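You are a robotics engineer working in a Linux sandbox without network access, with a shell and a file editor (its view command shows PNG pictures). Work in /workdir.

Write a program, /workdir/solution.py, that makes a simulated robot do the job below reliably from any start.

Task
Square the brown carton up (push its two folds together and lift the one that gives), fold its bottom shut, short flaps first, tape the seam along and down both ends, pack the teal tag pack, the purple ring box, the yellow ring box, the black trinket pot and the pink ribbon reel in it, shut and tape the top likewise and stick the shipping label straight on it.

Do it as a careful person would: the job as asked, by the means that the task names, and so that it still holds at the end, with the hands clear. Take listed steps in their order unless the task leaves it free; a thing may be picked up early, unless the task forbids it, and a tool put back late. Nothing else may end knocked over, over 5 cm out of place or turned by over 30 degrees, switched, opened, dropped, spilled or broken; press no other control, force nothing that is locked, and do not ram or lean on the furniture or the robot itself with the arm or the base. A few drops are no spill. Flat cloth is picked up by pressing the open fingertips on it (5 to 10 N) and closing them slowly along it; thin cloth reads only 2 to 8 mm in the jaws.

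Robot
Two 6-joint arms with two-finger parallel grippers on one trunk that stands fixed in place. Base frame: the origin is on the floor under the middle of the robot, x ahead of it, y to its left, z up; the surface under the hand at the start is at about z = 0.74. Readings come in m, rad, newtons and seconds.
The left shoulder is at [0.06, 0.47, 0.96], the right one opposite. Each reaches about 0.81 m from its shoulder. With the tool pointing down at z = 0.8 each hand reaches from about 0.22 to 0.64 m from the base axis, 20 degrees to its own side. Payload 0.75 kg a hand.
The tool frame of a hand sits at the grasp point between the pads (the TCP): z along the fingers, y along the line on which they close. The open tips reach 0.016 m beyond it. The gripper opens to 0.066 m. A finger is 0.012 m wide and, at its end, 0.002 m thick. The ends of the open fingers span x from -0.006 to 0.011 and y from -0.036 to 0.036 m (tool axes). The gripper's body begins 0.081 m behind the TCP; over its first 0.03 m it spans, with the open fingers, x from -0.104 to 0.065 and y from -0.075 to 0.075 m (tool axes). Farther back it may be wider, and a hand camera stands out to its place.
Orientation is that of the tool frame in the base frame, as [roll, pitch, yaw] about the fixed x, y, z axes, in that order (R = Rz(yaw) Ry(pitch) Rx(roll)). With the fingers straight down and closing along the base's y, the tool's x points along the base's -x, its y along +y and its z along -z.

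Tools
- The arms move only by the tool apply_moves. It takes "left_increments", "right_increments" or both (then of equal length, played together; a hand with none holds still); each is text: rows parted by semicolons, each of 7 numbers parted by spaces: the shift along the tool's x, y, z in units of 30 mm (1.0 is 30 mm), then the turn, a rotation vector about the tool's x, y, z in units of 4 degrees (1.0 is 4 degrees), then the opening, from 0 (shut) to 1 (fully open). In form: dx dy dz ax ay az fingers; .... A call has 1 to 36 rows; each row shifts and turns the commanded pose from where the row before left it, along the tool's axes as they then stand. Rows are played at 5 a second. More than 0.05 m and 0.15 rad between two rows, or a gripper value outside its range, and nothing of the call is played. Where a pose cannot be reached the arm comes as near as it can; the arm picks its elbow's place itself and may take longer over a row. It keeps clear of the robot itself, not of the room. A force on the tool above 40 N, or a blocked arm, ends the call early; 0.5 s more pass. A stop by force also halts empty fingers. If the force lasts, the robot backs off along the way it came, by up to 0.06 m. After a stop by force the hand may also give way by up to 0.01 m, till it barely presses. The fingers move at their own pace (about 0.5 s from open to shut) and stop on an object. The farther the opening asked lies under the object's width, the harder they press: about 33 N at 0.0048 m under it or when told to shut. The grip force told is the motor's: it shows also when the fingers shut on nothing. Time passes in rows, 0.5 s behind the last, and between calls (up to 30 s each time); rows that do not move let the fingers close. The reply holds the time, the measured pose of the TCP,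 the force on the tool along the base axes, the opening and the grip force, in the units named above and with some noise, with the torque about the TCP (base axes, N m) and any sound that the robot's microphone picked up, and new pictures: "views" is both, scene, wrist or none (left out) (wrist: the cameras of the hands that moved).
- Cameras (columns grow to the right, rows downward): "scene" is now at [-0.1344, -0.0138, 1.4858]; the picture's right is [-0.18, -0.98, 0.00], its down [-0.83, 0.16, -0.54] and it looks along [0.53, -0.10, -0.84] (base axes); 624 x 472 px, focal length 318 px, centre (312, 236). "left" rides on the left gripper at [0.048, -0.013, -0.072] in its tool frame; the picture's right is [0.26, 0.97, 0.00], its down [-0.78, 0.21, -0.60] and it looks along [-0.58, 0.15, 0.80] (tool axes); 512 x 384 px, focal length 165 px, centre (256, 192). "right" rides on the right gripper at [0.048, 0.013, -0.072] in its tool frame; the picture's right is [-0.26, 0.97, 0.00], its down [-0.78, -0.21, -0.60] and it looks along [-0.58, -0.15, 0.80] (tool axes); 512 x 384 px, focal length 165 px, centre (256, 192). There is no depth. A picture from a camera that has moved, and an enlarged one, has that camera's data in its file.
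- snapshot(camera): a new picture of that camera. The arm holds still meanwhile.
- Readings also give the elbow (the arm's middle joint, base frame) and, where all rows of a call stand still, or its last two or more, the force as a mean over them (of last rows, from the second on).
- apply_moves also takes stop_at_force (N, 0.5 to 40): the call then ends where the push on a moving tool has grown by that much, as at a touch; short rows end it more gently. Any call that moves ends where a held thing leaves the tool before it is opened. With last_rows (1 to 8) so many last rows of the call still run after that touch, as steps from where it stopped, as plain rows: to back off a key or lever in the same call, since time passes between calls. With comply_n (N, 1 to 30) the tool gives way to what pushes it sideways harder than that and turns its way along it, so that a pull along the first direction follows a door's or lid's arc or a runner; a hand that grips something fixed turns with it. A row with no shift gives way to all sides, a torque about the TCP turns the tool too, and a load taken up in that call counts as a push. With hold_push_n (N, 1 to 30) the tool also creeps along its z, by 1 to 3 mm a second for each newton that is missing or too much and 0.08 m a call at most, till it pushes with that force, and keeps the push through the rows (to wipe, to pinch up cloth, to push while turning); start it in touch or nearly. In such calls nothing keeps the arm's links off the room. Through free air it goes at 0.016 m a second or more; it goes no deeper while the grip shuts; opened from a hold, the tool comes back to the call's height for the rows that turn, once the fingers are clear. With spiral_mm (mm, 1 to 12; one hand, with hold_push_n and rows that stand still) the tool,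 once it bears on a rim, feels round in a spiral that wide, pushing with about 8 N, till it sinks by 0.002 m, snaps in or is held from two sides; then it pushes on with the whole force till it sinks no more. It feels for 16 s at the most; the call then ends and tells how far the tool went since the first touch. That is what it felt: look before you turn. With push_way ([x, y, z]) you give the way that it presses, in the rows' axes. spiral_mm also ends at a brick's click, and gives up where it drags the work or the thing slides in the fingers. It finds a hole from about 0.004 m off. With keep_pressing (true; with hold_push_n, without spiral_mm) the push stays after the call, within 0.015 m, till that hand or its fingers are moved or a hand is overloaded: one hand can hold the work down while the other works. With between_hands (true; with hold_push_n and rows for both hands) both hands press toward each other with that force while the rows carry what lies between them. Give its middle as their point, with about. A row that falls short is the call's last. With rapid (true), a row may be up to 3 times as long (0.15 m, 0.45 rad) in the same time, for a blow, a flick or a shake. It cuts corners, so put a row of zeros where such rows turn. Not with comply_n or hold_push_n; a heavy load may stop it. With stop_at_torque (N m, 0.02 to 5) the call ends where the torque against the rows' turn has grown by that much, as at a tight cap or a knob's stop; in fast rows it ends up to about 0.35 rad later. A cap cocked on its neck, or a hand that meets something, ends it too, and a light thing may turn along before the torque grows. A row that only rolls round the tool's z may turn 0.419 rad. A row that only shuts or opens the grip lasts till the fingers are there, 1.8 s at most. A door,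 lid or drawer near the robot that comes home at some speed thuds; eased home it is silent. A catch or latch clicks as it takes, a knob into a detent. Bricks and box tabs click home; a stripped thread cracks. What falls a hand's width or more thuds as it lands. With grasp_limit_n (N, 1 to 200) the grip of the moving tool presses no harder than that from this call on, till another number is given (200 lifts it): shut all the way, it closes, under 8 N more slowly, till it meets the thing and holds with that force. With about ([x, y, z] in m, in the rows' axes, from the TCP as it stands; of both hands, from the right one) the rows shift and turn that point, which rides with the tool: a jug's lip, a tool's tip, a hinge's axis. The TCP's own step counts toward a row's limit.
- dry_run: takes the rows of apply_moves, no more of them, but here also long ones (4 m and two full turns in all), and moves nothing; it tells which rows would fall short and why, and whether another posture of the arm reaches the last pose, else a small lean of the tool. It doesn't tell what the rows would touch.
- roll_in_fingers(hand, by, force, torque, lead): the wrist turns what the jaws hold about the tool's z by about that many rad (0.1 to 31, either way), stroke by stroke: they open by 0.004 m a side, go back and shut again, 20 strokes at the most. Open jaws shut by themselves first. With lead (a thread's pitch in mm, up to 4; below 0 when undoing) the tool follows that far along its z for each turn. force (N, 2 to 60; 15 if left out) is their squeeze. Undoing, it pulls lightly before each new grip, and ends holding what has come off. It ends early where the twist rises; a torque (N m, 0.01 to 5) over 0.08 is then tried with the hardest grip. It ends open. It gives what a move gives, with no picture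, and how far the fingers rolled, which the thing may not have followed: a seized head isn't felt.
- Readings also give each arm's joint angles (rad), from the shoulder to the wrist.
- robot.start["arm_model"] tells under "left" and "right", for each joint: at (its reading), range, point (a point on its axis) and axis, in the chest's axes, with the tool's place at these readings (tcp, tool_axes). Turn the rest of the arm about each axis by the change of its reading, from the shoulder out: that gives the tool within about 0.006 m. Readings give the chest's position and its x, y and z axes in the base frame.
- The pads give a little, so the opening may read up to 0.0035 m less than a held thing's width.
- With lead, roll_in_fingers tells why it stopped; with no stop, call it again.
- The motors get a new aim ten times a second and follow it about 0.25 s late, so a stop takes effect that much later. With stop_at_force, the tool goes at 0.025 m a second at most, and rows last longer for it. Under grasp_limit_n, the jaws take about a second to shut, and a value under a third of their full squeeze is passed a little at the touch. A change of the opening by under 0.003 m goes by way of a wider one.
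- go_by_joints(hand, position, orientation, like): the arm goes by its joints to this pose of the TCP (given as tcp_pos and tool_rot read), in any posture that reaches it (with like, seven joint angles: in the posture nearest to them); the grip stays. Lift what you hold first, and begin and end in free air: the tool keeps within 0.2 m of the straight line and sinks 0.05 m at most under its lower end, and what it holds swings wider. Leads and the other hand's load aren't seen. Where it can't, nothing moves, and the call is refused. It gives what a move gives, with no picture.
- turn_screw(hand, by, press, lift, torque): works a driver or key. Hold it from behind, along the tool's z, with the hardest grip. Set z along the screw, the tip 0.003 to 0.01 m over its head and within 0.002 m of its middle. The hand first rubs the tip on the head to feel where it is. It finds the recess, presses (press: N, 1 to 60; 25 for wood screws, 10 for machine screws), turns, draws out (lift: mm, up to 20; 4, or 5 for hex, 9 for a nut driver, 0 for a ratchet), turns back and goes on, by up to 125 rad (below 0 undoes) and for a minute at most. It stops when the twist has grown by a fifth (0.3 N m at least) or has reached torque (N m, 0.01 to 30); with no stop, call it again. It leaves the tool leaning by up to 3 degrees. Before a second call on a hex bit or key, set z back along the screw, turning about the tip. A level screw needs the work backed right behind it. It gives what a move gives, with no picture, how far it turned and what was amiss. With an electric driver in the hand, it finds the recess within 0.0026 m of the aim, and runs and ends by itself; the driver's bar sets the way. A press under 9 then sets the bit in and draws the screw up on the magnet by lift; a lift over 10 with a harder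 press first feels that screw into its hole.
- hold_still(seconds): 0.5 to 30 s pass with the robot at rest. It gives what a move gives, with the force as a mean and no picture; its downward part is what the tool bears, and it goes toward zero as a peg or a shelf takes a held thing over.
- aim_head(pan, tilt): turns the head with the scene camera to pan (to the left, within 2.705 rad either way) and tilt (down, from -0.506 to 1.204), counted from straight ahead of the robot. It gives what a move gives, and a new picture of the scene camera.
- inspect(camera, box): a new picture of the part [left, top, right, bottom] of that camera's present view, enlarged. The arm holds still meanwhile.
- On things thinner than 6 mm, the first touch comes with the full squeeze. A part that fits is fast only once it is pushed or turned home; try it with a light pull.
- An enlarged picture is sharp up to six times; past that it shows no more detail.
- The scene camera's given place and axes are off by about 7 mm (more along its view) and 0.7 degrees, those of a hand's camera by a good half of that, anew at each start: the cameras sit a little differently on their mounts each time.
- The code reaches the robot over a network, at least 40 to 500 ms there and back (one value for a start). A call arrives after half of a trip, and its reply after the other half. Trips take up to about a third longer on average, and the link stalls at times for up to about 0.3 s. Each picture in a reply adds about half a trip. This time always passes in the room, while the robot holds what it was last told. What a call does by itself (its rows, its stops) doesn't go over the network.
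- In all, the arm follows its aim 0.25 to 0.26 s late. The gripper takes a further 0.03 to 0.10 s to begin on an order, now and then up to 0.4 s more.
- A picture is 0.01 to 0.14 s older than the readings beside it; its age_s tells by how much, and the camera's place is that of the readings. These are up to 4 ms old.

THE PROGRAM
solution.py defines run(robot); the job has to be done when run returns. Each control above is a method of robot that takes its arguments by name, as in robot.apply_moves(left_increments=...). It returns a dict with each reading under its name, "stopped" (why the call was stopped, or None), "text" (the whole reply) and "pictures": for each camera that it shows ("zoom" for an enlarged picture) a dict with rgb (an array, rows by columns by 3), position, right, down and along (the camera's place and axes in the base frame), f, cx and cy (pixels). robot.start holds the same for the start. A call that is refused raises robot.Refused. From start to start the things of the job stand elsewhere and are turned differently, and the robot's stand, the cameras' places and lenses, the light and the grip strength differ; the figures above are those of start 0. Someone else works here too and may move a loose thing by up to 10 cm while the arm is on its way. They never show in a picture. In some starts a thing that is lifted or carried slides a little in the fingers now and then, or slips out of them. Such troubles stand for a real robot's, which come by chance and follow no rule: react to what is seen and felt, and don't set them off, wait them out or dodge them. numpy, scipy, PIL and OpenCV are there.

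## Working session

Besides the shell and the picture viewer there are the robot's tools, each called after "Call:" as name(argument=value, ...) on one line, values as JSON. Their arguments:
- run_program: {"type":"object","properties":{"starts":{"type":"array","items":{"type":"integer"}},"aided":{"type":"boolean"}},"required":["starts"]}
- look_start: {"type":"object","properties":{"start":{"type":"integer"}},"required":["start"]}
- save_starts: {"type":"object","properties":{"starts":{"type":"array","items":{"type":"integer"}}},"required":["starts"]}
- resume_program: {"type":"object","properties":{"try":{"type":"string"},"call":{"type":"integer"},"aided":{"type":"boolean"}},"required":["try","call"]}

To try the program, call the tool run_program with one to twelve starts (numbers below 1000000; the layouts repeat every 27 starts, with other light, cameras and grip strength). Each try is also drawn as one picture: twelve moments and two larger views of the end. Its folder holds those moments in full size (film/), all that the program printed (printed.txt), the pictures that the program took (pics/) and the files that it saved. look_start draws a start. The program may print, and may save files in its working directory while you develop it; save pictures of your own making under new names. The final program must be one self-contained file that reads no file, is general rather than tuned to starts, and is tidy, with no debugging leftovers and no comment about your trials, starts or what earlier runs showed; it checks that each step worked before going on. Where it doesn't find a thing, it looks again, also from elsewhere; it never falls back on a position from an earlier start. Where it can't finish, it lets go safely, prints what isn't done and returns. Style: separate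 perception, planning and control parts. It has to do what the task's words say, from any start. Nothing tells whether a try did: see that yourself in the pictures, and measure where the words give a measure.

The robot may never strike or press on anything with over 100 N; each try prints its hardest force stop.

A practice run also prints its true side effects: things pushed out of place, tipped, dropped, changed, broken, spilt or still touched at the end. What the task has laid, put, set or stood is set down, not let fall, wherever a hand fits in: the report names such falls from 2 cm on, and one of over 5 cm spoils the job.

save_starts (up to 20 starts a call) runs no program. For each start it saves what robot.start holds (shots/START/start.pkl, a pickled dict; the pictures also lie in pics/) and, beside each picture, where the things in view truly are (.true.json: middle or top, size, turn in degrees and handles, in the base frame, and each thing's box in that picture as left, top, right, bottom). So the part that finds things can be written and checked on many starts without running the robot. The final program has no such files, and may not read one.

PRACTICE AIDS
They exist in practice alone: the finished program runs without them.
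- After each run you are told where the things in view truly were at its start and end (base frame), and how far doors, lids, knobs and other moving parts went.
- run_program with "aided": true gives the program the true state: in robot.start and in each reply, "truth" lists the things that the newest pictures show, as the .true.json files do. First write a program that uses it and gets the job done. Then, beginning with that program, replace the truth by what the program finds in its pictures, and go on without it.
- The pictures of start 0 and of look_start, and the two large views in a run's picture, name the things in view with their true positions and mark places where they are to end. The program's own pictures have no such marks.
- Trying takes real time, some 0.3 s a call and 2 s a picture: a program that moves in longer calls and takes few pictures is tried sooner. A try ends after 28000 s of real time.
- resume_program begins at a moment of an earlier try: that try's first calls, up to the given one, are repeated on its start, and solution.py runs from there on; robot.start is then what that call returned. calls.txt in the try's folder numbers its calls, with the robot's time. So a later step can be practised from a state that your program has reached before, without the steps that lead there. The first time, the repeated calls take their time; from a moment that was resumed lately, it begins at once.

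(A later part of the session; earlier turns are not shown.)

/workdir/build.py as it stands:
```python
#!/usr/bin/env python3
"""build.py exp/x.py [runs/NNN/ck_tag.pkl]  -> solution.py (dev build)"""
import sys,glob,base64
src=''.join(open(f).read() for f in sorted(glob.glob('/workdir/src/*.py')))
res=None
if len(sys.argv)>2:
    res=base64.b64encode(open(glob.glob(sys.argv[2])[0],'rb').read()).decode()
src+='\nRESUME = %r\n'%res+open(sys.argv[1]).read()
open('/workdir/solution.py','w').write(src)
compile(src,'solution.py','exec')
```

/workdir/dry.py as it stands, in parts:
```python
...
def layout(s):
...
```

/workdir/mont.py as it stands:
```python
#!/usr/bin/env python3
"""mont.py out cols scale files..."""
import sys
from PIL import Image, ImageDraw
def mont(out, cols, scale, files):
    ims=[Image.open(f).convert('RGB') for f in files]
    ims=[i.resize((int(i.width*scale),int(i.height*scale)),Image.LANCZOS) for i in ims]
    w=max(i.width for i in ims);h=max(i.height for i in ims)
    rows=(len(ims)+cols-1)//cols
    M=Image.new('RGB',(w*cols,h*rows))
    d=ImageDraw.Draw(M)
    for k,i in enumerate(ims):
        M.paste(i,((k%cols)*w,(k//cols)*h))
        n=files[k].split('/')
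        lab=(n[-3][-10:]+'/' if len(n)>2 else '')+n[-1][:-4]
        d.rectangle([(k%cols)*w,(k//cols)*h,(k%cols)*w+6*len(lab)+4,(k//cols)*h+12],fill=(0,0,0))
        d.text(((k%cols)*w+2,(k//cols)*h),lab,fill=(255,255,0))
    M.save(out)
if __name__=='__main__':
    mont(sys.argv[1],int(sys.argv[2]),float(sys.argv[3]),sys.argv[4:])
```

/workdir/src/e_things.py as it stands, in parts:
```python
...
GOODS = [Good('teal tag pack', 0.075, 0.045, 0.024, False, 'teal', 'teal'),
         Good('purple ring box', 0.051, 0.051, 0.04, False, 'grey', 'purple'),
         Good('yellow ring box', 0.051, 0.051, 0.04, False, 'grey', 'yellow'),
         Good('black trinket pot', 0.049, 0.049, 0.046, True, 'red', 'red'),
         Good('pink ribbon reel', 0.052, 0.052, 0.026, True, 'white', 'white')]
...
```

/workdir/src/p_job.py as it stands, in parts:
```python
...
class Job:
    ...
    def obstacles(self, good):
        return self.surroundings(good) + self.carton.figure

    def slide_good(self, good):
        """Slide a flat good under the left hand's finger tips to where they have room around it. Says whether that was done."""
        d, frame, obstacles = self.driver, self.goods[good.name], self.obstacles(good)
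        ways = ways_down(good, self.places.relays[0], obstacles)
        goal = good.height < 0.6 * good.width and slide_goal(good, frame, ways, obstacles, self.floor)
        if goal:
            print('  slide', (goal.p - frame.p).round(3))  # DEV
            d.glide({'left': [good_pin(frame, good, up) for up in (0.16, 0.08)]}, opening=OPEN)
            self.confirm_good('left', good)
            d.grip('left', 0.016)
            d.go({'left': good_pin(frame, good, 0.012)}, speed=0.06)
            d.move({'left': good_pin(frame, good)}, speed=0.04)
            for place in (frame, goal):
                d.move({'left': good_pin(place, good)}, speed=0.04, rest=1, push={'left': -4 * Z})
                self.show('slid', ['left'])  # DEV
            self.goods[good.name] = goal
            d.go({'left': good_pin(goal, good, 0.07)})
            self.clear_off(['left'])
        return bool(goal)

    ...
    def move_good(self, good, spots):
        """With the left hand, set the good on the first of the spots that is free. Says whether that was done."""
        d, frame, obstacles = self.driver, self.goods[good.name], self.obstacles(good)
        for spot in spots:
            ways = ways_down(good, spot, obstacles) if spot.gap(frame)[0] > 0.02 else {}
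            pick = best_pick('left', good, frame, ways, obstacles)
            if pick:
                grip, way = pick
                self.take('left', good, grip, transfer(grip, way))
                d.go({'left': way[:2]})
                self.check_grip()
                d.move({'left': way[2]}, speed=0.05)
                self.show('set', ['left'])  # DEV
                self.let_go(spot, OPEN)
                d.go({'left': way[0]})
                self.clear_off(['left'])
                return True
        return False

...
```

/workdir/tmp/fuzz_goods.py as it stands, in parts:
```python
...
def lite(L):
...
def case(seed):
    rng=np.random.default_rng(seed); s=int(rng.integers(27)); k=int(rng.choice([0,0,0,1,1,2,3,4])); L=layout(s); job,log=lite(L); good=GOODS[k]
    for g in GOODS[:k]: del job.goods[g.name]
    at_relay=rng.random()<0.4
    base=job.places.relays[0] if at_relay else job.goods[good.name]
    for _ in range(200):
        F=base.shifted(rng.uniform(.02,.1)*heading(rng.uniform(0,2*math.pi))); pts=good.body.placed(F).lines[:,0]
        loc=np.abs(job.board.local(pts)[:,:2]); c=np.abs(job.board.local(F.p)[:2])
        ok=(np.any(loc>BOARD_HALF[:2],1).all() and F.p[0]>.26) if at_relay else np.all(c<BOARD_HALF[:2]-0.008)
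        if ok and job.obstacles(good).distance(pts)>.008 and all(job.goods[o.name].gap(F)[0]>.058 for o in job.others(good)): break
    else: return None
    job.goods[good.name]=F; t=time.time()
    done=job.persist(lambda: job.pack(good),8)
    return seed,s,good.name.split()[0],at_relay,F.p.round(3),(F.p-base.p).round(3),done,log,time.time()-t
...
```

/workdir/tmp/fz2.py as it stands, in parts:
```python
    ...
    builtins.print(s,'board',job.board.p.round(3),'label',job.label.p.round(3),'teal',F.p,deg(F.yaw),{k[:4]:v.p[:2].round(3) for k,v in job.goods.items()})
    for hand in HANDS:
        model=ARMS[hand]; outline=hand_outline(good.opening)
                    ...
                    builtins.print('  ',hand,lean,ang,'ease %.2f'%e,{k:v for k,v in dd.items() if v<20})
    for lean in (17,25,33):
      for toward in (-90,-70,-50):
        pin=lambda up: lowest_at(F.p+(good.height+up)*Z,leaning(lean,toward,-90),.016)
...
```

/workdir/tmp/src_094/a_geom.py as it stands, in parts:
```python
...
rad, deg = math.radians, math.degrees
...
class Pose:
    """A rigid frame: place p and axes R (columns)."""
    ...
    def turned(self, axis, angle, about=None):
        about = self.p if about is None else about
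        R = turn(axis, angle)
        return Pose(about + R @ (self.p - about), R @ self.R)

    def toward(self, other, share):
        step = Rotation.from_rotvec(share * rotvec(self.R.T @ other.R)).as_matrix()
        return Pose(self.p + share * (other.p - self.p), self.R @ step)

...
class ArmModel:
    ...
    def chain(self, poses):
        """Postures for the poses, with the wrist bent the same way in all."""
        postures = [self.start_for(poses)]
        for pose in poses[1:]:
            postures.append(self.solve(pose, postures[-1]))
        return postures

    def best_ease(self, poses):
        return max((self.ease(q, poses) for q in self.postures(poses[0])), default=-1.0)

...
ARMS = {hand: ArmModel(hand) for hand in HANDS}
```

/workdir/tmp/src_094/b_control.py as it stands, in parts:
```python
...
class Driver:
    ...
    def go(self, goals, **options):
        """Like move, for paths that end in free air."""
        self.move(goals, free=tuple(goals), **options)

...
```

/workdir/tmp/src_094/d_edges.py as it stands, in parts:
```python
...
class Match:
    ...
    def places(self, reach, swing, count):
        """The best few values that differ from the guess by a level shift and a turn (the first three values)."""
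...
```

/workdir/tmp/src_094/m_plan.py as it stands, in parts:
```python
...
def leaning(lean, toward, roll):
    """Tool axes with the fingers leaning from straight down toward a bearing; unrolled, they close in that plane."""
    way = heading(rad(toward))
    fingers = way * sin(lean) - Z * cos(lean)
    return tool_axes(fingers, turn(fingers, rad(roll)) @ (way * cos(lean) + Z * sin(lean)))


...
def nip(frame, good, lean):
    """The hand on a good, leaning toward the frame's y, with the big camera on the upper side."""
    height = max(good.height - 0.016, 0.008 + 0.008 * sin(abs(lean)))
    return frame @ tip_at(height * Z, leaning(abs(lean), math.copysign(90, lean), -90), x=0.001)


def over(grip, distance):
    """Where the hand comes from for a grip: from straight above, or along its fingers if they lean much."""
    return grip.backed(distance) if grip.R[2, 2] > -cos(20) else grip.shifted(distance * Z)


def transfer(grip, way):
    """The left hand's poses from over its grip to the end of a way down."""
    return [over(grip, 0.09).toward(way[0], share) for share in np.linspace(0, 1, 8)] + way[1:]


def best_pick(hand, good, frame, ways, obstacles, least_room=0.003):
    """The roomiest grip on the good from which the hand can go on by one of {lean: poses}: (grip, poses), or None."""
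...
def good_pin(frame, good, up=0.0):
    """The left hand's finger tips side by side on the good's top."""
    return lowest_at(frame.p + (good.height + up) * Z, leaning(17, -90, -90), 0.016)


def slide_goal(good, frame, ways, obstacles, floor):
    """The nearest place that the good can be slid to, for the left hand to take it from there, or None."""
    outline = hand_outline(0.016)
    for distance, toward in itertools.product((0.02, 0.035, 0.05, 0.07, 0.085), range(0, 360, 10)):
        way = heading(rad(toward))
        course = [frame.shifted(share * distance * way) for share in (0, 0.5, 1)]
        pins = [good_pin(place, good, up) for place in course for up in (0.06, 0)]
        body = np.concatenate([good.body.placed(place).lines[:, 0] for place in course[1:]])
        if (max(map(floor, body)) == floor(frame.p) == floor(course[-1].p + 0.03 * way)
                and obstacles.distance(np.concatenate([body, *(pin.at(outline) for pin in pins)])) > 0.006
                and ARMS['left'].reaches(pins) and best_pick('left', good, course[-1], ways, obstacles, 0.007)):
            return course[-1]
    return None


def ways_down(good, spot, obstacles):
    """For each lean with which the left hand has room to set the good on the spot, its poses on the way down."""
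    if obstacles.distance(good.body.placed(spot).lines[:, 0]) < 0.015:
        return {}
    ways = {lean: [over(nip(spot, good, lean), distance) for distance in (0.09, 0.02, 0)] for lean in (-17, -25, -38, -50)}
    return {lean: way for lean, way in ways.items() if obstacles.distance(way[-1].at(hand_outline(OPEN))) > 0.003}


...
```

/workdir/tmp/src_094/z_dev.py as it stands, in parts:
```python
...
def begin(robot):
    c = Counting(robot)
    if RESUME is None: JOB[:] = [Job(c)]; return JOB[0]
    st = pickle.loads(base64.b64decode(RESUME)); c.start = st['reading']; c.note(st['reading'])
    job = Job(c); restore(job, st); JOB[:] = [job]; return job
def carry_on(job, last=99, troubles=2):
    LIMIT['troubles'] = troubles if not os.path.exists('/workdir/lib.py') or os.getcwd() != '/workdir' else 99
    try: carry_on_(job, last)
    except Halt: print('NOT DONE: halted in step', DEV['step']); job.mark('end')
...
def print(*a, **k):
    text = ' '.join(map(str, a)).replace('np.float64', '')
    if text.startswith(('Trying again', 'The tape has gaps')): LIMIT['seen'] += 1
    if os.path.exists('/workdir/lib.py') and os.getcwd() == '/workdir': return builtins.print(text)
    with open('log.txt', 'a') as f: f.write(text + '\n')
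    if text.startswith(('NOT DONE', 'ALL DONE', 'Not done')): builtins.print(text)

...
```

View /workdir/runs/094_start69/film.png

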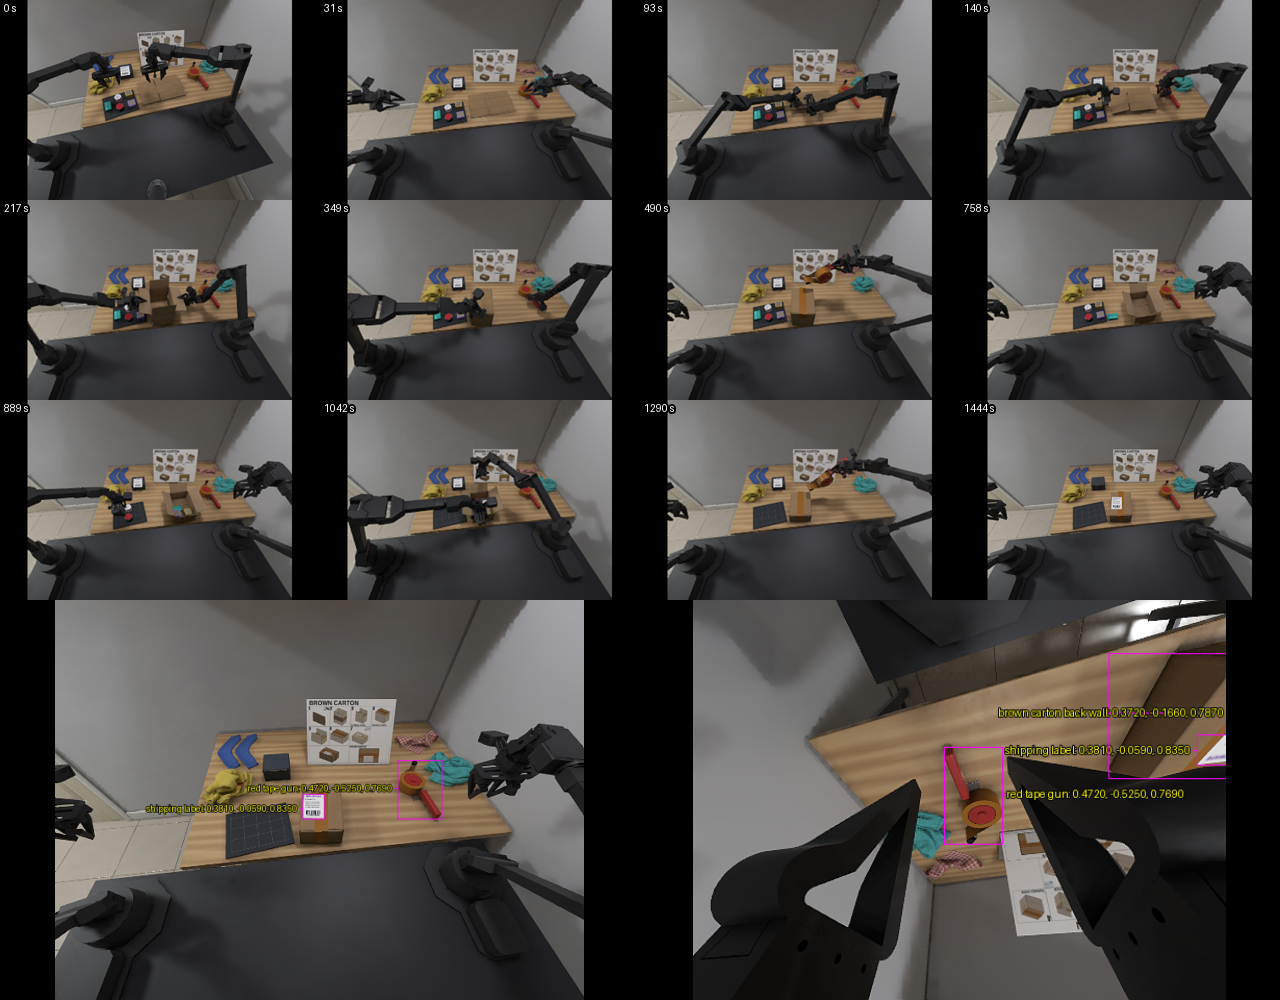

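```bash
cd /workdir && ls runs/094_start69 | grep "^v02[45]\|^v026\|^v016" | tr '\n' ' '; cd runs/094_start69; ../../mont.py ../../tmp/m.png 3 0.7 $(ls v0249_* | tail -1) $(ls v0250_* | tail -1) $(ls v0259_* | tail -1)
```

```text
(no output)
```

View /workdir/tmp/m.png

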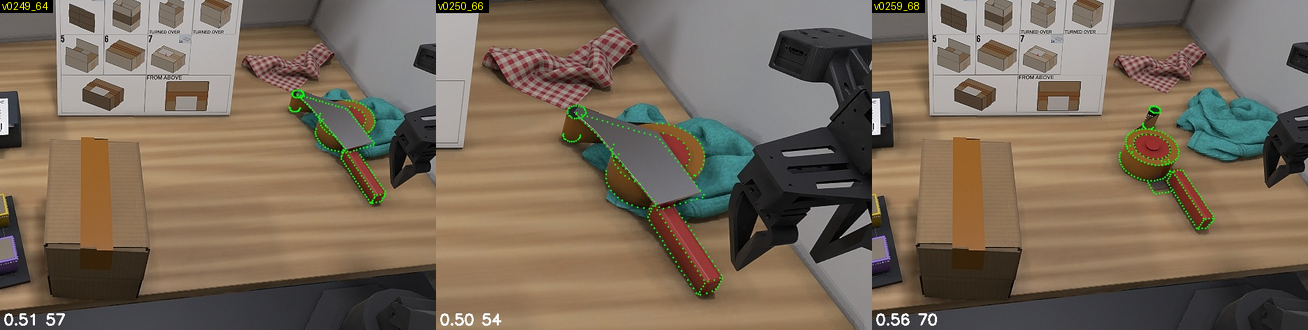

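```bash
cd /workdir && grep -l "left the tool" runs/0[789]*/log.txt runs/0[789]*/printed.txt 2>/dev/null; grep -h -B1 -A0 "left the tool" runs/08[2-9]*/log.txt runs/09*/log.txt | cut -c1-420 | grep ASTRAY | sed 's/array(//g' | cut -c1-330; grep "  stow" runs/0*/log.txt | cut -c1-80
```

```text
runs/070_start7/log.txt
runs/082_start2/log.txt
runs/082_start9/log.txt
runs/086_start14/log.txt
runs/090_start29/log.txt
runs/090_start49/log.txt
runs/094_start69/log.txt
runs/093_start54/printed.txt
runs/093_start57/printed.txt
  ASTRAY #526 range(0, 14) {'right': ([-0.15, -0.03,  2.44,  2.05,  0.02,  1.05]), [-0.15,  0.02,  2.42,  1.94,  0.02,  1.16]), [ 0.448, -0.524,  0.88 ]), [-3.5,  0.2,  1.5]))} [] ['seal1910', 'tape2033', 'take_gun2002', 'glide454']
  ASTRAY #232 range(0, 36) {'right': ([ 0.19, -0.2 ,  2.18, -1.28,  0.58, -1.02]), [ 0.37, -0.24,  1.79, -0.03,  0.98, -1.16]), [ 0.436, -0.329,  1.11 ]), [-1.2, -0.7, -1.9]))} [] ['seal1910', 'tape2068', 'put_gun_back2016', 'glide454']
  ASTRAY #366 range(0, 4) {'left': ([-0.75,  0.52,  1.48, -0.26,  0.96,  0.96]), [-0.75,  0.53,  1.47, -0.26,  0.97,  0.95]), [0.407, 0.09 , 0.874]), [-1.5,  1.1, -0.1]))} [] ['move_good2358', 'take2382', 'go430', 'move425']
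  ASTRAY #177 range(0, 14) {'right': ([-0.15, -0.07,  2.48,  2.04,  0.02,  1.06]), [-0.15,  0.14,  2.42,  1.8 ,  0.02,  1.3 ]), [ 0.433, -0.523,  0.832]), [-2.5, -0.7,  1. ]))} [] ['seal2058', 'tape2234', 'take_gun2167', 'glide456']
  ASTRAY #632 range(0, 14) {'right': ([-0.14,  0.44,  2.22,  2.35,  0.13,  0.65]), [-0.14,  0.34,  2.25,  2.38,  0.13,  0.62]), [ 0.492, -0.513,  0.81 ]), [ 3.7, -0.7, -2.6]))} [] ['seal2058', 'tape2269', 'put_gun_back2184', 'glide456']
  ASTRAY #726 range(36, 72) {'right': ([-0.13,  0.33,  2.12,  0.03,  0.59, -0.18]), [-0.1 ,  0.31,  1.49,  0.1 ,  0.76, -0.18]), [ 0.609, -0.51 ,  0.994]), [-4.5, -0.6,  0.1]))} [] ['carry_on_2670', 'persist1682', 'stow_gun2210', 'move426']
  ASTRAY #239 range(36, 60) {'right': ([-0.33, -0.18,  2.57,  2.38,  0.34,  0.4 ]), [-0.32, -0.16,  2.57,  2.42,  0.36,  0.39]), [ 0.429, -0.544,  0.935]), [ 0.6, -0.9,  1. ]))} [] ['seal2067', 'tape2287', 'put_gun_back2191', 'glide459']
runs/090_start29/log.txt:  stow 0.003 1 {'name': 'red tape gun', 'centre': [0.48
runs/090_start49/log.txt:  stow 0.037 8 {'name': 'red tape gun', 'centre': [0.52
runs/094_start69/log.txt:  stow 0.192 165 None
runs/094_start69/log.txt:  stow 0.008 1 {'name': 'red tape gun', 'centre': [0.47
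```

```bash
cd /workdir && python3 - <<'EOF'
import sys; sys.path.insert(0,'tmp'); from ed import *
sub('M','leaning(17, -90, -90), 0.016)','leaning(22, -30, -90), 0.016)')
sub('M','for place in course for up in (0.06, 0)]','for place in course for up in (0.14, 0.06, 0)]')
sub('P','good_pin(frame, good, up) for up in (0.16, 0.08)','good_pin(frame, good, up) for up in (0.14, 0.07)')
EOF
sed -i 's/for lean in (17,25,33):/for lean in (22,28):/; s/for toward in (-90,-70,-50):/for toward in (-60,-30,-15,0):/; s/for hand in HANDS:/for hand in []:/; s/\[round(ARMS\[.left.\].best_ease(\[pin(u)\]),2)/[round(float(ARMS["left"].best_ease([pin(u)])),2)/' tmp/fz2.py; python3 tmp/fz2.py | cut -c1-100
```

```text
17 board [0.404 0.062 0.74 ] label [0.609 0.048 0.815] teal [0.506 0.036 0.748] 0.0 {'teal': array([
   pin 22 -60 [0.24, 0.3, 0.3, 0.3] 19
   pin 22 -30 [0.24, 0.3, 0.3, 0.3] 19
   pin 22 -15 [0.21, 0.3, 0.3, 0.21] 22
   pin 22 0 [0.15, 0.23, 0.25, 0.02] 26
   pin 28 -60 [0.3, 0.3, 0.3, 0.3] 20
   pin 28 -30 [0.3, 0.3, 0.3, 0.3] 23
   pin 28 -15 [0.27, 0.3, 0.3, 0.3] 26
   pin 28 0 [0.2, 0.29, 0.3, 0.25] 28
17 board [0.404 0.062 0.74 ] label [0.609 0.048 0.815] teal [0.5   0.035 0.748] 0.0 {'teal': array([
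   pin 22 -60 [0.26, 0.3, 0.3, 0.3] 25
   pin 22 -30 [0.26, 0.3, 0.3, 0.3] 25
   pin 22 -15 [0.23, 0.3, 0.3, 0.25] 28
   pin 22 0 [0.17, 0.25, 0.27, 0.08] 32
   pin 28 -60 [0.3, 0.3, 0.3, 0.3] 26
   pin 28 -30 [0.3, 0.3, 0.3, 0.3] 28
   pin 28 -15 [0.28, 0.3, 0.3, 0.3] 32
   pin 28 0 [0.21, 0.3, 0.3, 0.29] 34
8 board [0.4   0.211 0.74 ] label [0.59  0.169 0.815] teal [0.511 0.206 0.748] -1.0 {'teal': array([
   pin 22 -60 [0.3, 0.3, 0.3, 0.3] 1
   pin 22 -30 [0.3, 0.3, 0.3, 0.3] 5
   pin 22 -15 [0.3, 0.3, 0.3, 0.3] 7
   pin 22 0 [0.3, 0.3, 0.3, 0.3] 8
   pin 28 -60 [0.3, 0.3, 0.3, 0.3] 1
   pin 28 -30 [0.3, 0.3, 0.3, 0.3] 6
   pin 28 -15 [0.3, 0.3, 0.3, 0.3] 9
   pin 28 0 [0.3, 0.3, 0.3, 0.3] 10
12 board [0.404 0.112 0.74 ] label [0.607 0.096 0.815] teal [0.498 0.032 0.748] 0.0 {'teal': array([
   pin 22 -60 [0.26, 0.3, 0.3, 0.3] 28
   pin 22 -30 [0.26, 0.3, 0.3, 0.3] 28
   pin 22 -15 [0.22, 0.3, 0.3, 0.24] 32
   pin 22 0 [0.16, 0.25, 0.26, 0.06] 35
   pin 28 -60 [0.3, 0.3, 0.3, 0.3] 29
   pin 28 -30 [0.3, 0.3, 0.3, 0.3] 32
   pin 28 -15 [0.27, 0.3, 0.3, 0.3] 35
   pin 28 0 [0.21, 0.3, 0.3, 0.27] 36
25 board [0.45  0.162 0.74 ] label [0.657 0.162 0.815] teal [0.565 0.138 0.748] 2.0 {'teal': array([
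   pin 22 -60 [0.29, 0.3, 0.3, 0.3] 13
   pin 22 -30 [0.3, 0.3, 0.3, 0.3] 13
   pin 22 -15 [0.3, 0.3, 0.3, 0.3] 16
   pin 22 0 [0.27, 0.3, 0.3, 0.3] 20
   pin 28 -60 [0.3, 0.3, 0.3, 0.3] 14
   pin 28 -30 [0.3, 0.3, 0.3, 0.3] 17
   pin 28 -15 [0.3, 0.3, 0.3, 0.3] 20
   pin 28 0 [0.3, 0.3, 0.3, 0.3] 22
```

```bash
cd /workdir && python3 - <<'EOF'
import sys; sys.path.insert(0,'tmp'); from ed import *
sub('M','leaning(22, -30, -90), 0.016)','leaning(28, -15, -90), 0.016)')
EOF
sed -i 's/k=int(rng.choice(\[0,0,0,1,1,2,3,4\]))/k=int(rng.choice([0,0,0,1,1,2,3,4]))*(seed<1000)/; s/at_relay=rng.random()<0.4/at_relay=rng.random()<0.4*(seed<1000)/' tmp/fuzz_goods.py; time python3 tmp/fuzz_goods.py x 90 126 261 269 | cut -c1-230;  time python3 tmp/fuzz_goods.py 1000 1400 | cut -c1-230
```

```text
4 cases 0 failed; longest 4.9
400 cases 5 failed; longest 31.5
1001 24 teal False [0.512 0.185 0.748] [ 0.022 -0.027  0.   ] False ['Trying again, as the left hand cannot reach [0.472 0.14  0.862] pointing [-0.18  0.23 -0.96].', '  BACK left teal tag pack 0.05 [0.512 0.181 0.864] pointing [ 0
1233 6 teal False [0.512 0.174 0.748] [-0.028  0.012  0.   ] False ['Trying again, as the left hand cannot reach [0.472 0.132 0.862] pointing [-0.18  0.23 -0.96].', '  BACK left teal tag pack 0.05 [0.512 0.17  0.864] pointing [ 0.
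1349 17 teal False [ 0.496 -0.022  0.748] [ 0.006 -0.084  0.   ] False []
1359 17 teal False [ 0.507 -0.024  0.748] [ 0.017 -0.086  0.   ] False []
1374 5 teal False [0.465 0.236 0.748] [-0.025  0.024  0.   ] False ['Trying again, as the left hand cannot reach [0.455 0.163 0.845] pointing [-0.13  0.6  -0.79].', '  BACK left teal tag pack 0.05 [0.465 0.171 0.845] pointing [-0.
real	0m6.303s
user	0m9.959s
sys	0m1.085s

real	2m59.002s
user	5m27.199s
sys	0m25.364s
```

```bash
cd /workdir && cat > tmp/fz3.py <<'EOF'
import sys; sys.path.insert(0,'/workdir/tmp')
from fuzz_goods import *
for s,p in ((24,(.512,.185)),(5,(.465,.236)),(17,(.496,-.022))):
    L=layout(s); job,log=lite(L); good=GOODS[0]; F=job.goods[good.name]; F=Pose((*p,.748),F.R); job.goods[good.name]=F
    obs=job.obstacles(good); ways=ways_down(good,job.places.relays[0],obs); pick=best_pick('left',good,F,ways,obs)
    builtins.print(s,deg(F.yaw),pick and pick[0])
    if pick:
        grip,way=pick; M=ARMS['left']
        for q in M.chain([over(grip,.09),grip,*transfer(grip,way)]): builtins.print('  ',q.round(2))
        builtins.print(' fine')
        for q in M.chain([over(grip,.09),grip,*[over(grip,.09).toward(way[0],x) for x in np.linspace(0,1,25)]])[::2]: builtins.print('  ',q.round(2))
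    else:
        builtins.print([round(float(ARMS['left'].best_ease([good_pin(F,good,u)])),2) for u in (0,.06,.14)])
        lean=15; 
        for ang in good.turns:
            g=nip(F.turned(Z,rad(ang)),good,lean); builtins.print(ARMS['right'].best_ease([over(g,x) for x in (.09,0)]))
EOF
python3 tmp/fz3.py
```

```text
24 0.0 [0.512 0.181 0.774] pointing [ 0.    0.29 -0.96]
   [-0.65  0.91  0.81  0.23  1.61 -2.24]
   [-0.65  1.02  0.89  0.24  1.42 -2.28]
   [-0.65  0.91  0.81  0.23  1.61 -2.24]
   [-0.75  0.78  1.05  0.29  1.41 -1.93]
   [-0.83  0.69  1.23  0.32  1.22 -1.61]
   [-0.89  0.61  1.36  0.31  1.05 -1.25]
   [-0.94  0.57  1.45  0.24  0.91 -0.84]
   [-0.97  0.55  1.48  0.12  0.82 -0.36]
   [-1.    0.57  1.45 -0.05  0.82  0.15]
   [-1.02  0.63  1.35 -0.19  0.91  0.65]
   [-1.02  0.75  1.39 -0.22  0.76  0.69]
   [-1.02  0.79  1.39 -0.23  0.72  0.7 ]
 fine
   [-0.65  0.91  0.81  0.23  1.61 -2.24]
   [-0.65  0.91  0.81  0.23  1.61 -2.24]
   [-0.71  0.83  0.96  0.27  1.49 -2.06]
   [-0.76  0.77  1.08  0.29  1.38 -1.88]
   [-0.81  0.71  1.19  0.31  1.27 -1.69]
   [-0.85  0.66  1.28  0.32  1.16 -1.49]
   [-0.89  0.62  1.36  0.31  1.06 -1.28]
   [-0.92  0.59  1.41  0.28  0.97 -1.06]
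   [-0.94  0.57  1.46  0.24  0.9  -0.81]
   [-0.96  0.56  1.48  0.17  0.84 -0.53]
   [-0.98  0.56  1.48  0.08  0.82 -0.24]
   [-0.99  0.57  1.46 -0.02  0.82  0.07]
   [-1.01  0.59  1.42 -0.12  0.85  0.37]
   [-1.02  0.63  1.35 -0.19  0.91  0.65]
5 0.0 [0.465 0.227 0.774] pointing [ 0.    0.62 -0.79]
   [-0.81  1.05  0.71  0.46  1.86 -2.35]
   [-0.73  0.99  1.09  0.47  1.55 -2.43]
   [-0.81  1.05  0.71  0.46  1.86 -2.35]
   [-0.91  0.84  1.12  0.58  1.52 -2.17]
   [-0.99  0.68  1.44  0.72  1.2  -2.  ]
   [-1.04  0.54  1.7   0.86  0.88 -1.83]
   [-1.04  0.44  1.89  1.02  0.55 -1.64]
   [-0.99  0.39  2.    1.04  0.22 -1.28]
   [-0.92  0.39  2.    2.23 -0.16 -2.07]
   [-0.86  0.45  1.89  2.1  -0.48 -1.56]
   [-0.93  0.66  1.75  1.99 -0.42 -1.49]
   [-0.94  0.72  1.69  1.98 -0.4  -1.49]
 fine
   [-0.81  1.05  0.71  0.46  1.86 -2.35]
   [-0.81  1.05  0.71  0.46  1.86 -2.35]
   [-0.87  0.92  0.97  0.53  1.66 -2.24]
   [-0.93  0.81  1.18  0.61  1.47 -2.14]
   [-0.98  0.72  1.37  0.68  1.28 -2.04]
   [-1.01  0.63  1.53  0.76  1.1  -1.94]
   [-1.04  0.55  1.68  0.85  0.91 -1.84]
   [-1.05  0.49  1.81  0.94  0.72 -1.74]
   [-1.04  0.44  1.91  1.03  0.53 -1.62]
   [-1.01  0.4   1.98  1.08  0.33 -1.45]
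   [-0.97  0.38  2.01  0.89  0.15 -1.03]
   [-0.93  0.38  2.01 -0.69  0.11  0.78]
   [-0.89  0.41  1.97 -1.06  0.29  1.38]
   [-0.86  0.45  1.89 -1.04  0.48  1.58]
17 0.0 None
[0.09, 0.17, -0.0]
0.054300239964022
-1.0
```

```bash
cd /workdir && python3 - <<'EOF'
import sys; sys.path.insert(0,'tmp'); from ed import *
sub('M','''    """The left hand's poses from over its grip to the end of a way down."""
    return [over(grip, 0.09).toward(way[0], share) for share in np.linspace(0, 1, 8)] + way[1:]''','''    """The left hand's poses from over its grip to the end of a way down."""
    return [over(grip, 0.09).toward(way[0], share) for share in np.linspace(0, 1, legs + 1)] + way[1:]''')
sub('M','def transfer(grip, way):','def transfer(grip, way, legs=8):')
sub('P',"d.go({'left': way[:2]})","d.go({'left': transfer(grip, way, 2)[1:-1]})")
EOF
python3 tmp/fuzz_goods.py x 1001 1233 1374 1349 | cut -c1-230; cat exp/all.py; ls exp | tail -30
```

```text
4 cases 1 failed; longest 30.6
1349 17 teal False [ 0.496 -0.022  0.748] [ 0.006 -0.084  0.   ] False []
def run(robot):
    carry_on(begin(robot), 13, troubles=5)
e41.py
e42.py
e43.py
e44.py
e45.py
e46.py
e47.py
e5.py
e6.py
e7.py
e8.py
e9.py
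g1.py
g2.py
gun_common.py
l1.py
to1.py
to10.py
to11.py
to12.py
to2.py
to3.py
to4.py
to5.py
to6.py
to7.py
to8.py
to9.py
tr_drag.py
x.py
```

```bash
cd /workdir && python3 - <<'EOF'
import sys; sys.path.insert(0,'tmp'); from ed import *
sub('M','leaning(28, -15, -90), 0.016)','leaning(31, -25, -90), 0.016)')
EOF
python3 tmp/fuzz_goods.py x 90 126 261 269 1359 1349 | cut -c1-230; cat > exp/x.py <<'EOF'
def run(robot):
    carry_on(begin(robot), 6, troubles=5)
EOF
./build.py exp/x.py runs/094_start71/ck_0325.pkl
```

```text
6 cases 0 failed; longest 4.7
```

Call:
resume_program(try="094_start71", call=325, aided=true)

```text
start 71: the program ran to its end; ended at 742 s after 40 calls; force stops 0; side effects: none; picture: runs/095_start71/film.png
truly, at the start (base frame, m): brown carton middle [0.442, -0.241, 0.742], turned -87.0 degrees; teal tag pack middle [0.49, 0.062, 0.76], turned -90.0 degrees; brown carton inside top [0.402, -0.243, 0.818], turned -87.0 degrees; purple ring box middle [0.319, 0.112, 0.768], turned -90.0 degrees; yellow ring box middle [0.319, 0.012, 0.768], turned -90.0 degrees; black trinket pot middle [0.406, 0.112, 0.771], turned -90.0 degrees; pink ribbon reel middle [0.406, 0.012, 0.761], turned -90.0 degrees; shipping label middle [0.609, 0.048, 0.815], turned -71.0 degrees; black work board middle [0.404, 0.062, 0.744], turned -90.0 degrees; brown carton left bottom flap middle [0.36, -0.21, 0.748], turned to 0.0 degrees (shut 90.0, open 0.0); brown carton front bottom flap middle [0.358, -0.245, 0.742], turned to 0.0 degrees (shut 90.0, open 0.0); brown carton left wall middle [0.44, -0.206, 0.748], turned to 2.0 degrees (shut 90.0, open 0.0); brown carton back bottom flap middle [0.365, -0.395, 0.751], turned to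 0.0 degrees (shut 90.0, open 0.0); yellow t-shirt middle [0.586, 0.25, 0.773]; label feeder middle [0.634, 0.056, 0.777], turned -71.0 degrees; brown carton left top flap middle [0.52, -0.203, 0.748], turned to 0.0 degrees (shut 90.0, open 0.0)
truly, at the end (base frame, m): brown carton middle [0.362, -0.245, 0.787], turned 0.0 degrees; teal tag pack middle [0.364, -0.293, 0.756], turned -91.0 degrees; brown carton inside top [0.361, -0.322, 0.748], turned 0.0 degrees; purple ring box middle [0.319, 0.112, 0.768], turned -90.0 degrees; yellow ring box middle [0.319, 0.012, 0.768], turned -90.0 degrees; black trinket pot middle [0.406, 0.112, 0.771], turned -90.0 degrees; pink ribbon reel middle [0.406, 0.012, 0.761], turned -90.0 degrees; shipping label middle [0.609, 0.048, 0.815], turned -71.0 degrees; brown carton back top flap middle [0.367, -0.43, 0.855], turned to -55.9 degrees (shut 90.0, open 0.0); brown carton left top flap middle [0.235, -0.322, 0.864], turned to -26.9 degrees (shut 90.0, open 0.0); brown carton back wall middle [0.367, -0.399, 0.788], turned to 92.5 degrees (shut 90.0, open 0.0); brown carton left wall middle [0.253, -0.322, 0.788], turned to 87.5 degrees (shut 90.0, open 0.0); brown carton left bottom flap middle [0.291, -0.321, 0.746], turned to 89.8 degrees (shut 90.0, open 0.0); brown carton back bottom flap middle [0.367, -0.361, 0.742], turned to 89.7 degrees (shut 90.0, open 0.0); brown carton front top flap middle [0.362, -0.214, 0.855], turned to -55.0 degrees (shut 90.0, open 0.0); brown carton right top flap middle [0.498, -0.321, 0.861], turned to -34.5 degrees (shut 90.0, open 0.0)
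truly, parts that move: brown carton left bottom flap turns from 90 (shut) to 0 (open) degrees: 0 at the start, -45.2 to 120.3 on the way, 89.8 at the end; brown carton front bottom flap turns from 90 (shut) to 0 (open) degrees: 0 at the start, -65.7 to 90.5 on the way, 90.1 at the end; brown carton left wall turns from 90 (shut) to 0 (open) degrees: 2 at the start, 2 to 135 on the way, 87.5 at the end; brown carton back bottom flap turns from 90 (shut) to 0 (open) degrees: 0 at the start, -98.9 to 90.3 on the way, 89.7 at the end; brown carton left top flap turns from 90 (shut) to 0 (open) degrees: 0 at the start, -55.8 to 0 on the way, -26.9 at the end; brown carton front top flap turns from 90 (shut) to 0 (open) degrees: 0 at the start, -100.2 to 8.6 on the way, -55 at the end; brown carton back wall turns from 90 (shut) to 0 (open) degrees: 178 at the start, 45 to 178 on the way, 92.5 at the end; brown carton back top flap turns from 90 (shut) to 0 (open) degrees: 0 at the start, -101.5 to 3.1 on the way, -55.9 at the end
ALL DONE
```

```bash
cd /workdir && ./lg 095 71 | grep -v TEXT | cut -c1-160; ./ov 094 | cut -c1-220
```

```text
== step 6 call 325 t 663 
  teal [0.5   0.035 0.748] 1 q0.67 c0.25 err [-0.  1.]
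  SEE upright 0.364 -0.321 -0 sh92 fl [-56 -28 -54 -37] q0.65 | err [0. 1. 2.] btf=-56 ltf=-27 bw=92 lw=88 lbf=90 bbf=90 ftf=-55 rtf=-34
  slide [-0.01   0.017  0.   ]
  teal [0.5   0.035 0.748] 1 q0.71 c0.00 err [0. 1.]
   off [0. 0. 0.]
  [slid] l e[ 1.  3. -1.] F[-3.  3.  6.] w16.3 btf=-56 ltf=-27 ftf=-55 bw=92 lw=88
  [slid] l e[ 1. -1. -0.] F[ 5. -5.  2.] w16.3 btf=-56 ltf=-27 ftf=-55 bw=92 lw=88
== step 6 call 336 t 686 
  teal [0.491 0.049 0.748] 1 q0.65 c0.30 err [-0.  1.]
  SEE upright 0.364 -0.321 -0 sh92 fl [-56 -28 -54 -37] q0.65 | err [0. 1. 2.] btf=-56 ltf=-27 bw=92 lw=88 lbf=90 bbf=90 ftf=-55 rtf=-34
  teal [0.492 0.05  0.748] 1 q0.67 c0.00 err [1. 2.]
   off [1. 1. 0.]
  [set] l e[ 2. -0. -0.] F[-3.  6.  2.] w43.8 ftf=-55 fbf=90 lbf=90 btf=-56 lw=88 ltf=-27 rbf=90
== step 6 call 349 t 713 
  teal [ 0.321 -0.087  0.74 ] -0 q0.64 c0.22 err [-1.  2.]
  SEE upright 0.364 -0.321 -0 sh92 fl [-56 -28 -54 -37] q0.66 | err [0. 1. 2.] btf=-56 ltf=-27 bw=92 lw=88 lbf=90 bbf=90 ftf=-55 rtf=-34
  teal [ 0.322 -0.089  0.74 ] -0 q0.67 c0.00 err [-0.  0.]
   off [ 1. -1.  0.]
  [set] r e[-0.  1. -0.] F[0. 0. 2.] w44.0 fbf=90 bbf=90 lbf=90 rbf=90 bw=92 lw=88 ftf=-55 rw=88
  teal [ 0.364 -0.294  0.748] -1 q0.57 c0.00 err [-0. -1.]
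   off [-1.  0.  0.]
ALL DONE
== step 7 call 365 t 742 end
runs/094_start54/log.txt == step 14 call 676 t 1256 end
      1 Trying again, as the black trinket pot is no longer where it was seen.
      1   MISS left 0.019 [ 0.302  -0.0904  0.9255] [ 0.3077 -0.0777  0.9121]
runs/094_start57/log.txt == step 14 call 728 t 1475 end
      1 Trying again, as a flap is not in the fingers.
      1 Trying again, as the far end is out of the tape gun's reach.
runs/094_start62/log.txt == step 14 call 718 t 1331 end
      1   MISS left 0.022 [ 0.306  -0.0881  0.9255] [ 0.3149 -0.0748  0.9109]
runs/094_start66/log.txt == step 14 call 712 t 1354 end
      1 Trying again, as the purple ring box is no longer where it was seen.
      1   MISS left 0.021 [ 0.3063 -0.0895  0.9255] [ 0.3115 -0.0778  0.9091]
runs/094_start67/log.txt == step 14 call 661 t 1321 end
runs/094_start68/log.txt == step 14 call 689 t 1263 end
      1   MISS left 0.022 [ 0.3029 -0.0899  0.9255] [ 0.3127 -0.0761  0.9119]
runs/094_start69/log.txt == step 14 call 673 t 1440 end
      1   #239 heard: thud
      1   ASTRAY #239 range(36, 60) {'right': (array([-0.33, -0.18,  2.57,  2.38,  0.34,  0.4 ]), array([-0.32, -0.16,  2.57,  2.42,  0.36,  0.39]), array([ 0.429, -0.544,  0.935
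      1 Trying again, as a move ended early: stopped in row 24 (right hand): the held thing left the tool; the commanded pose is now the measured one.
      1   stow 0.192 165 None
      1   stow 0.008 1 {'name': 'red tape gun', 'centre': [0.473, -0.526, 0.769], 'size': [0.307, 0.125, 0.058], 'yaw': 5.0, 'tilt': 0, 'foot_top_z': [0.74, 0.798], 'handles': [[
runs/094_start70/log.txt == step 14 call 753 t 1385 end
      2 Trying again, as a flap is not in the fingers.
      1 Trying again, as the right flap does not go down.
      1   MISS left 0.023 [ 0.3062 -0.0876  0.9255] [ 0.3159 -0.0739  0.9097]
runs/094_start71/log.txt == step 6 call 337 t 673 end
      1 Trying again, as the teal tag pack is no longer where it was seen.
      4 Trying again, as the left hand cannot reach [0.5   0.032 0.87 ] pointing [ 0.   -0.29 -0.96].
      1 NOT DONE: halted in step 6
runs/094_start72/log.txt == step 14 call 665 t 1312 end
      1   MISS left 0.021 [ 0.4225 -0.0883  0.8064] [ 0.411  -0.0845  0.7897]
      1   MISS left 0.02 [ 0.3012 -0.0878  0.9255] [ 0.3127 -0.0753  0.9147]
runs/094_start73/log.txt == step 14 call 691 t 1509 end
      1   MISS left 0.023 [ 0.2998 -0.0882  0.9255] [ 0.3103 -0.0733  0.9111]
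runs/094_start74/log.txt == step 14 call 672 t 1429 end
      1   MISS left 0.018 [ 0.3047 -0.1265  0.9255] [ 0.3085 -0.1152  0.9115]
```

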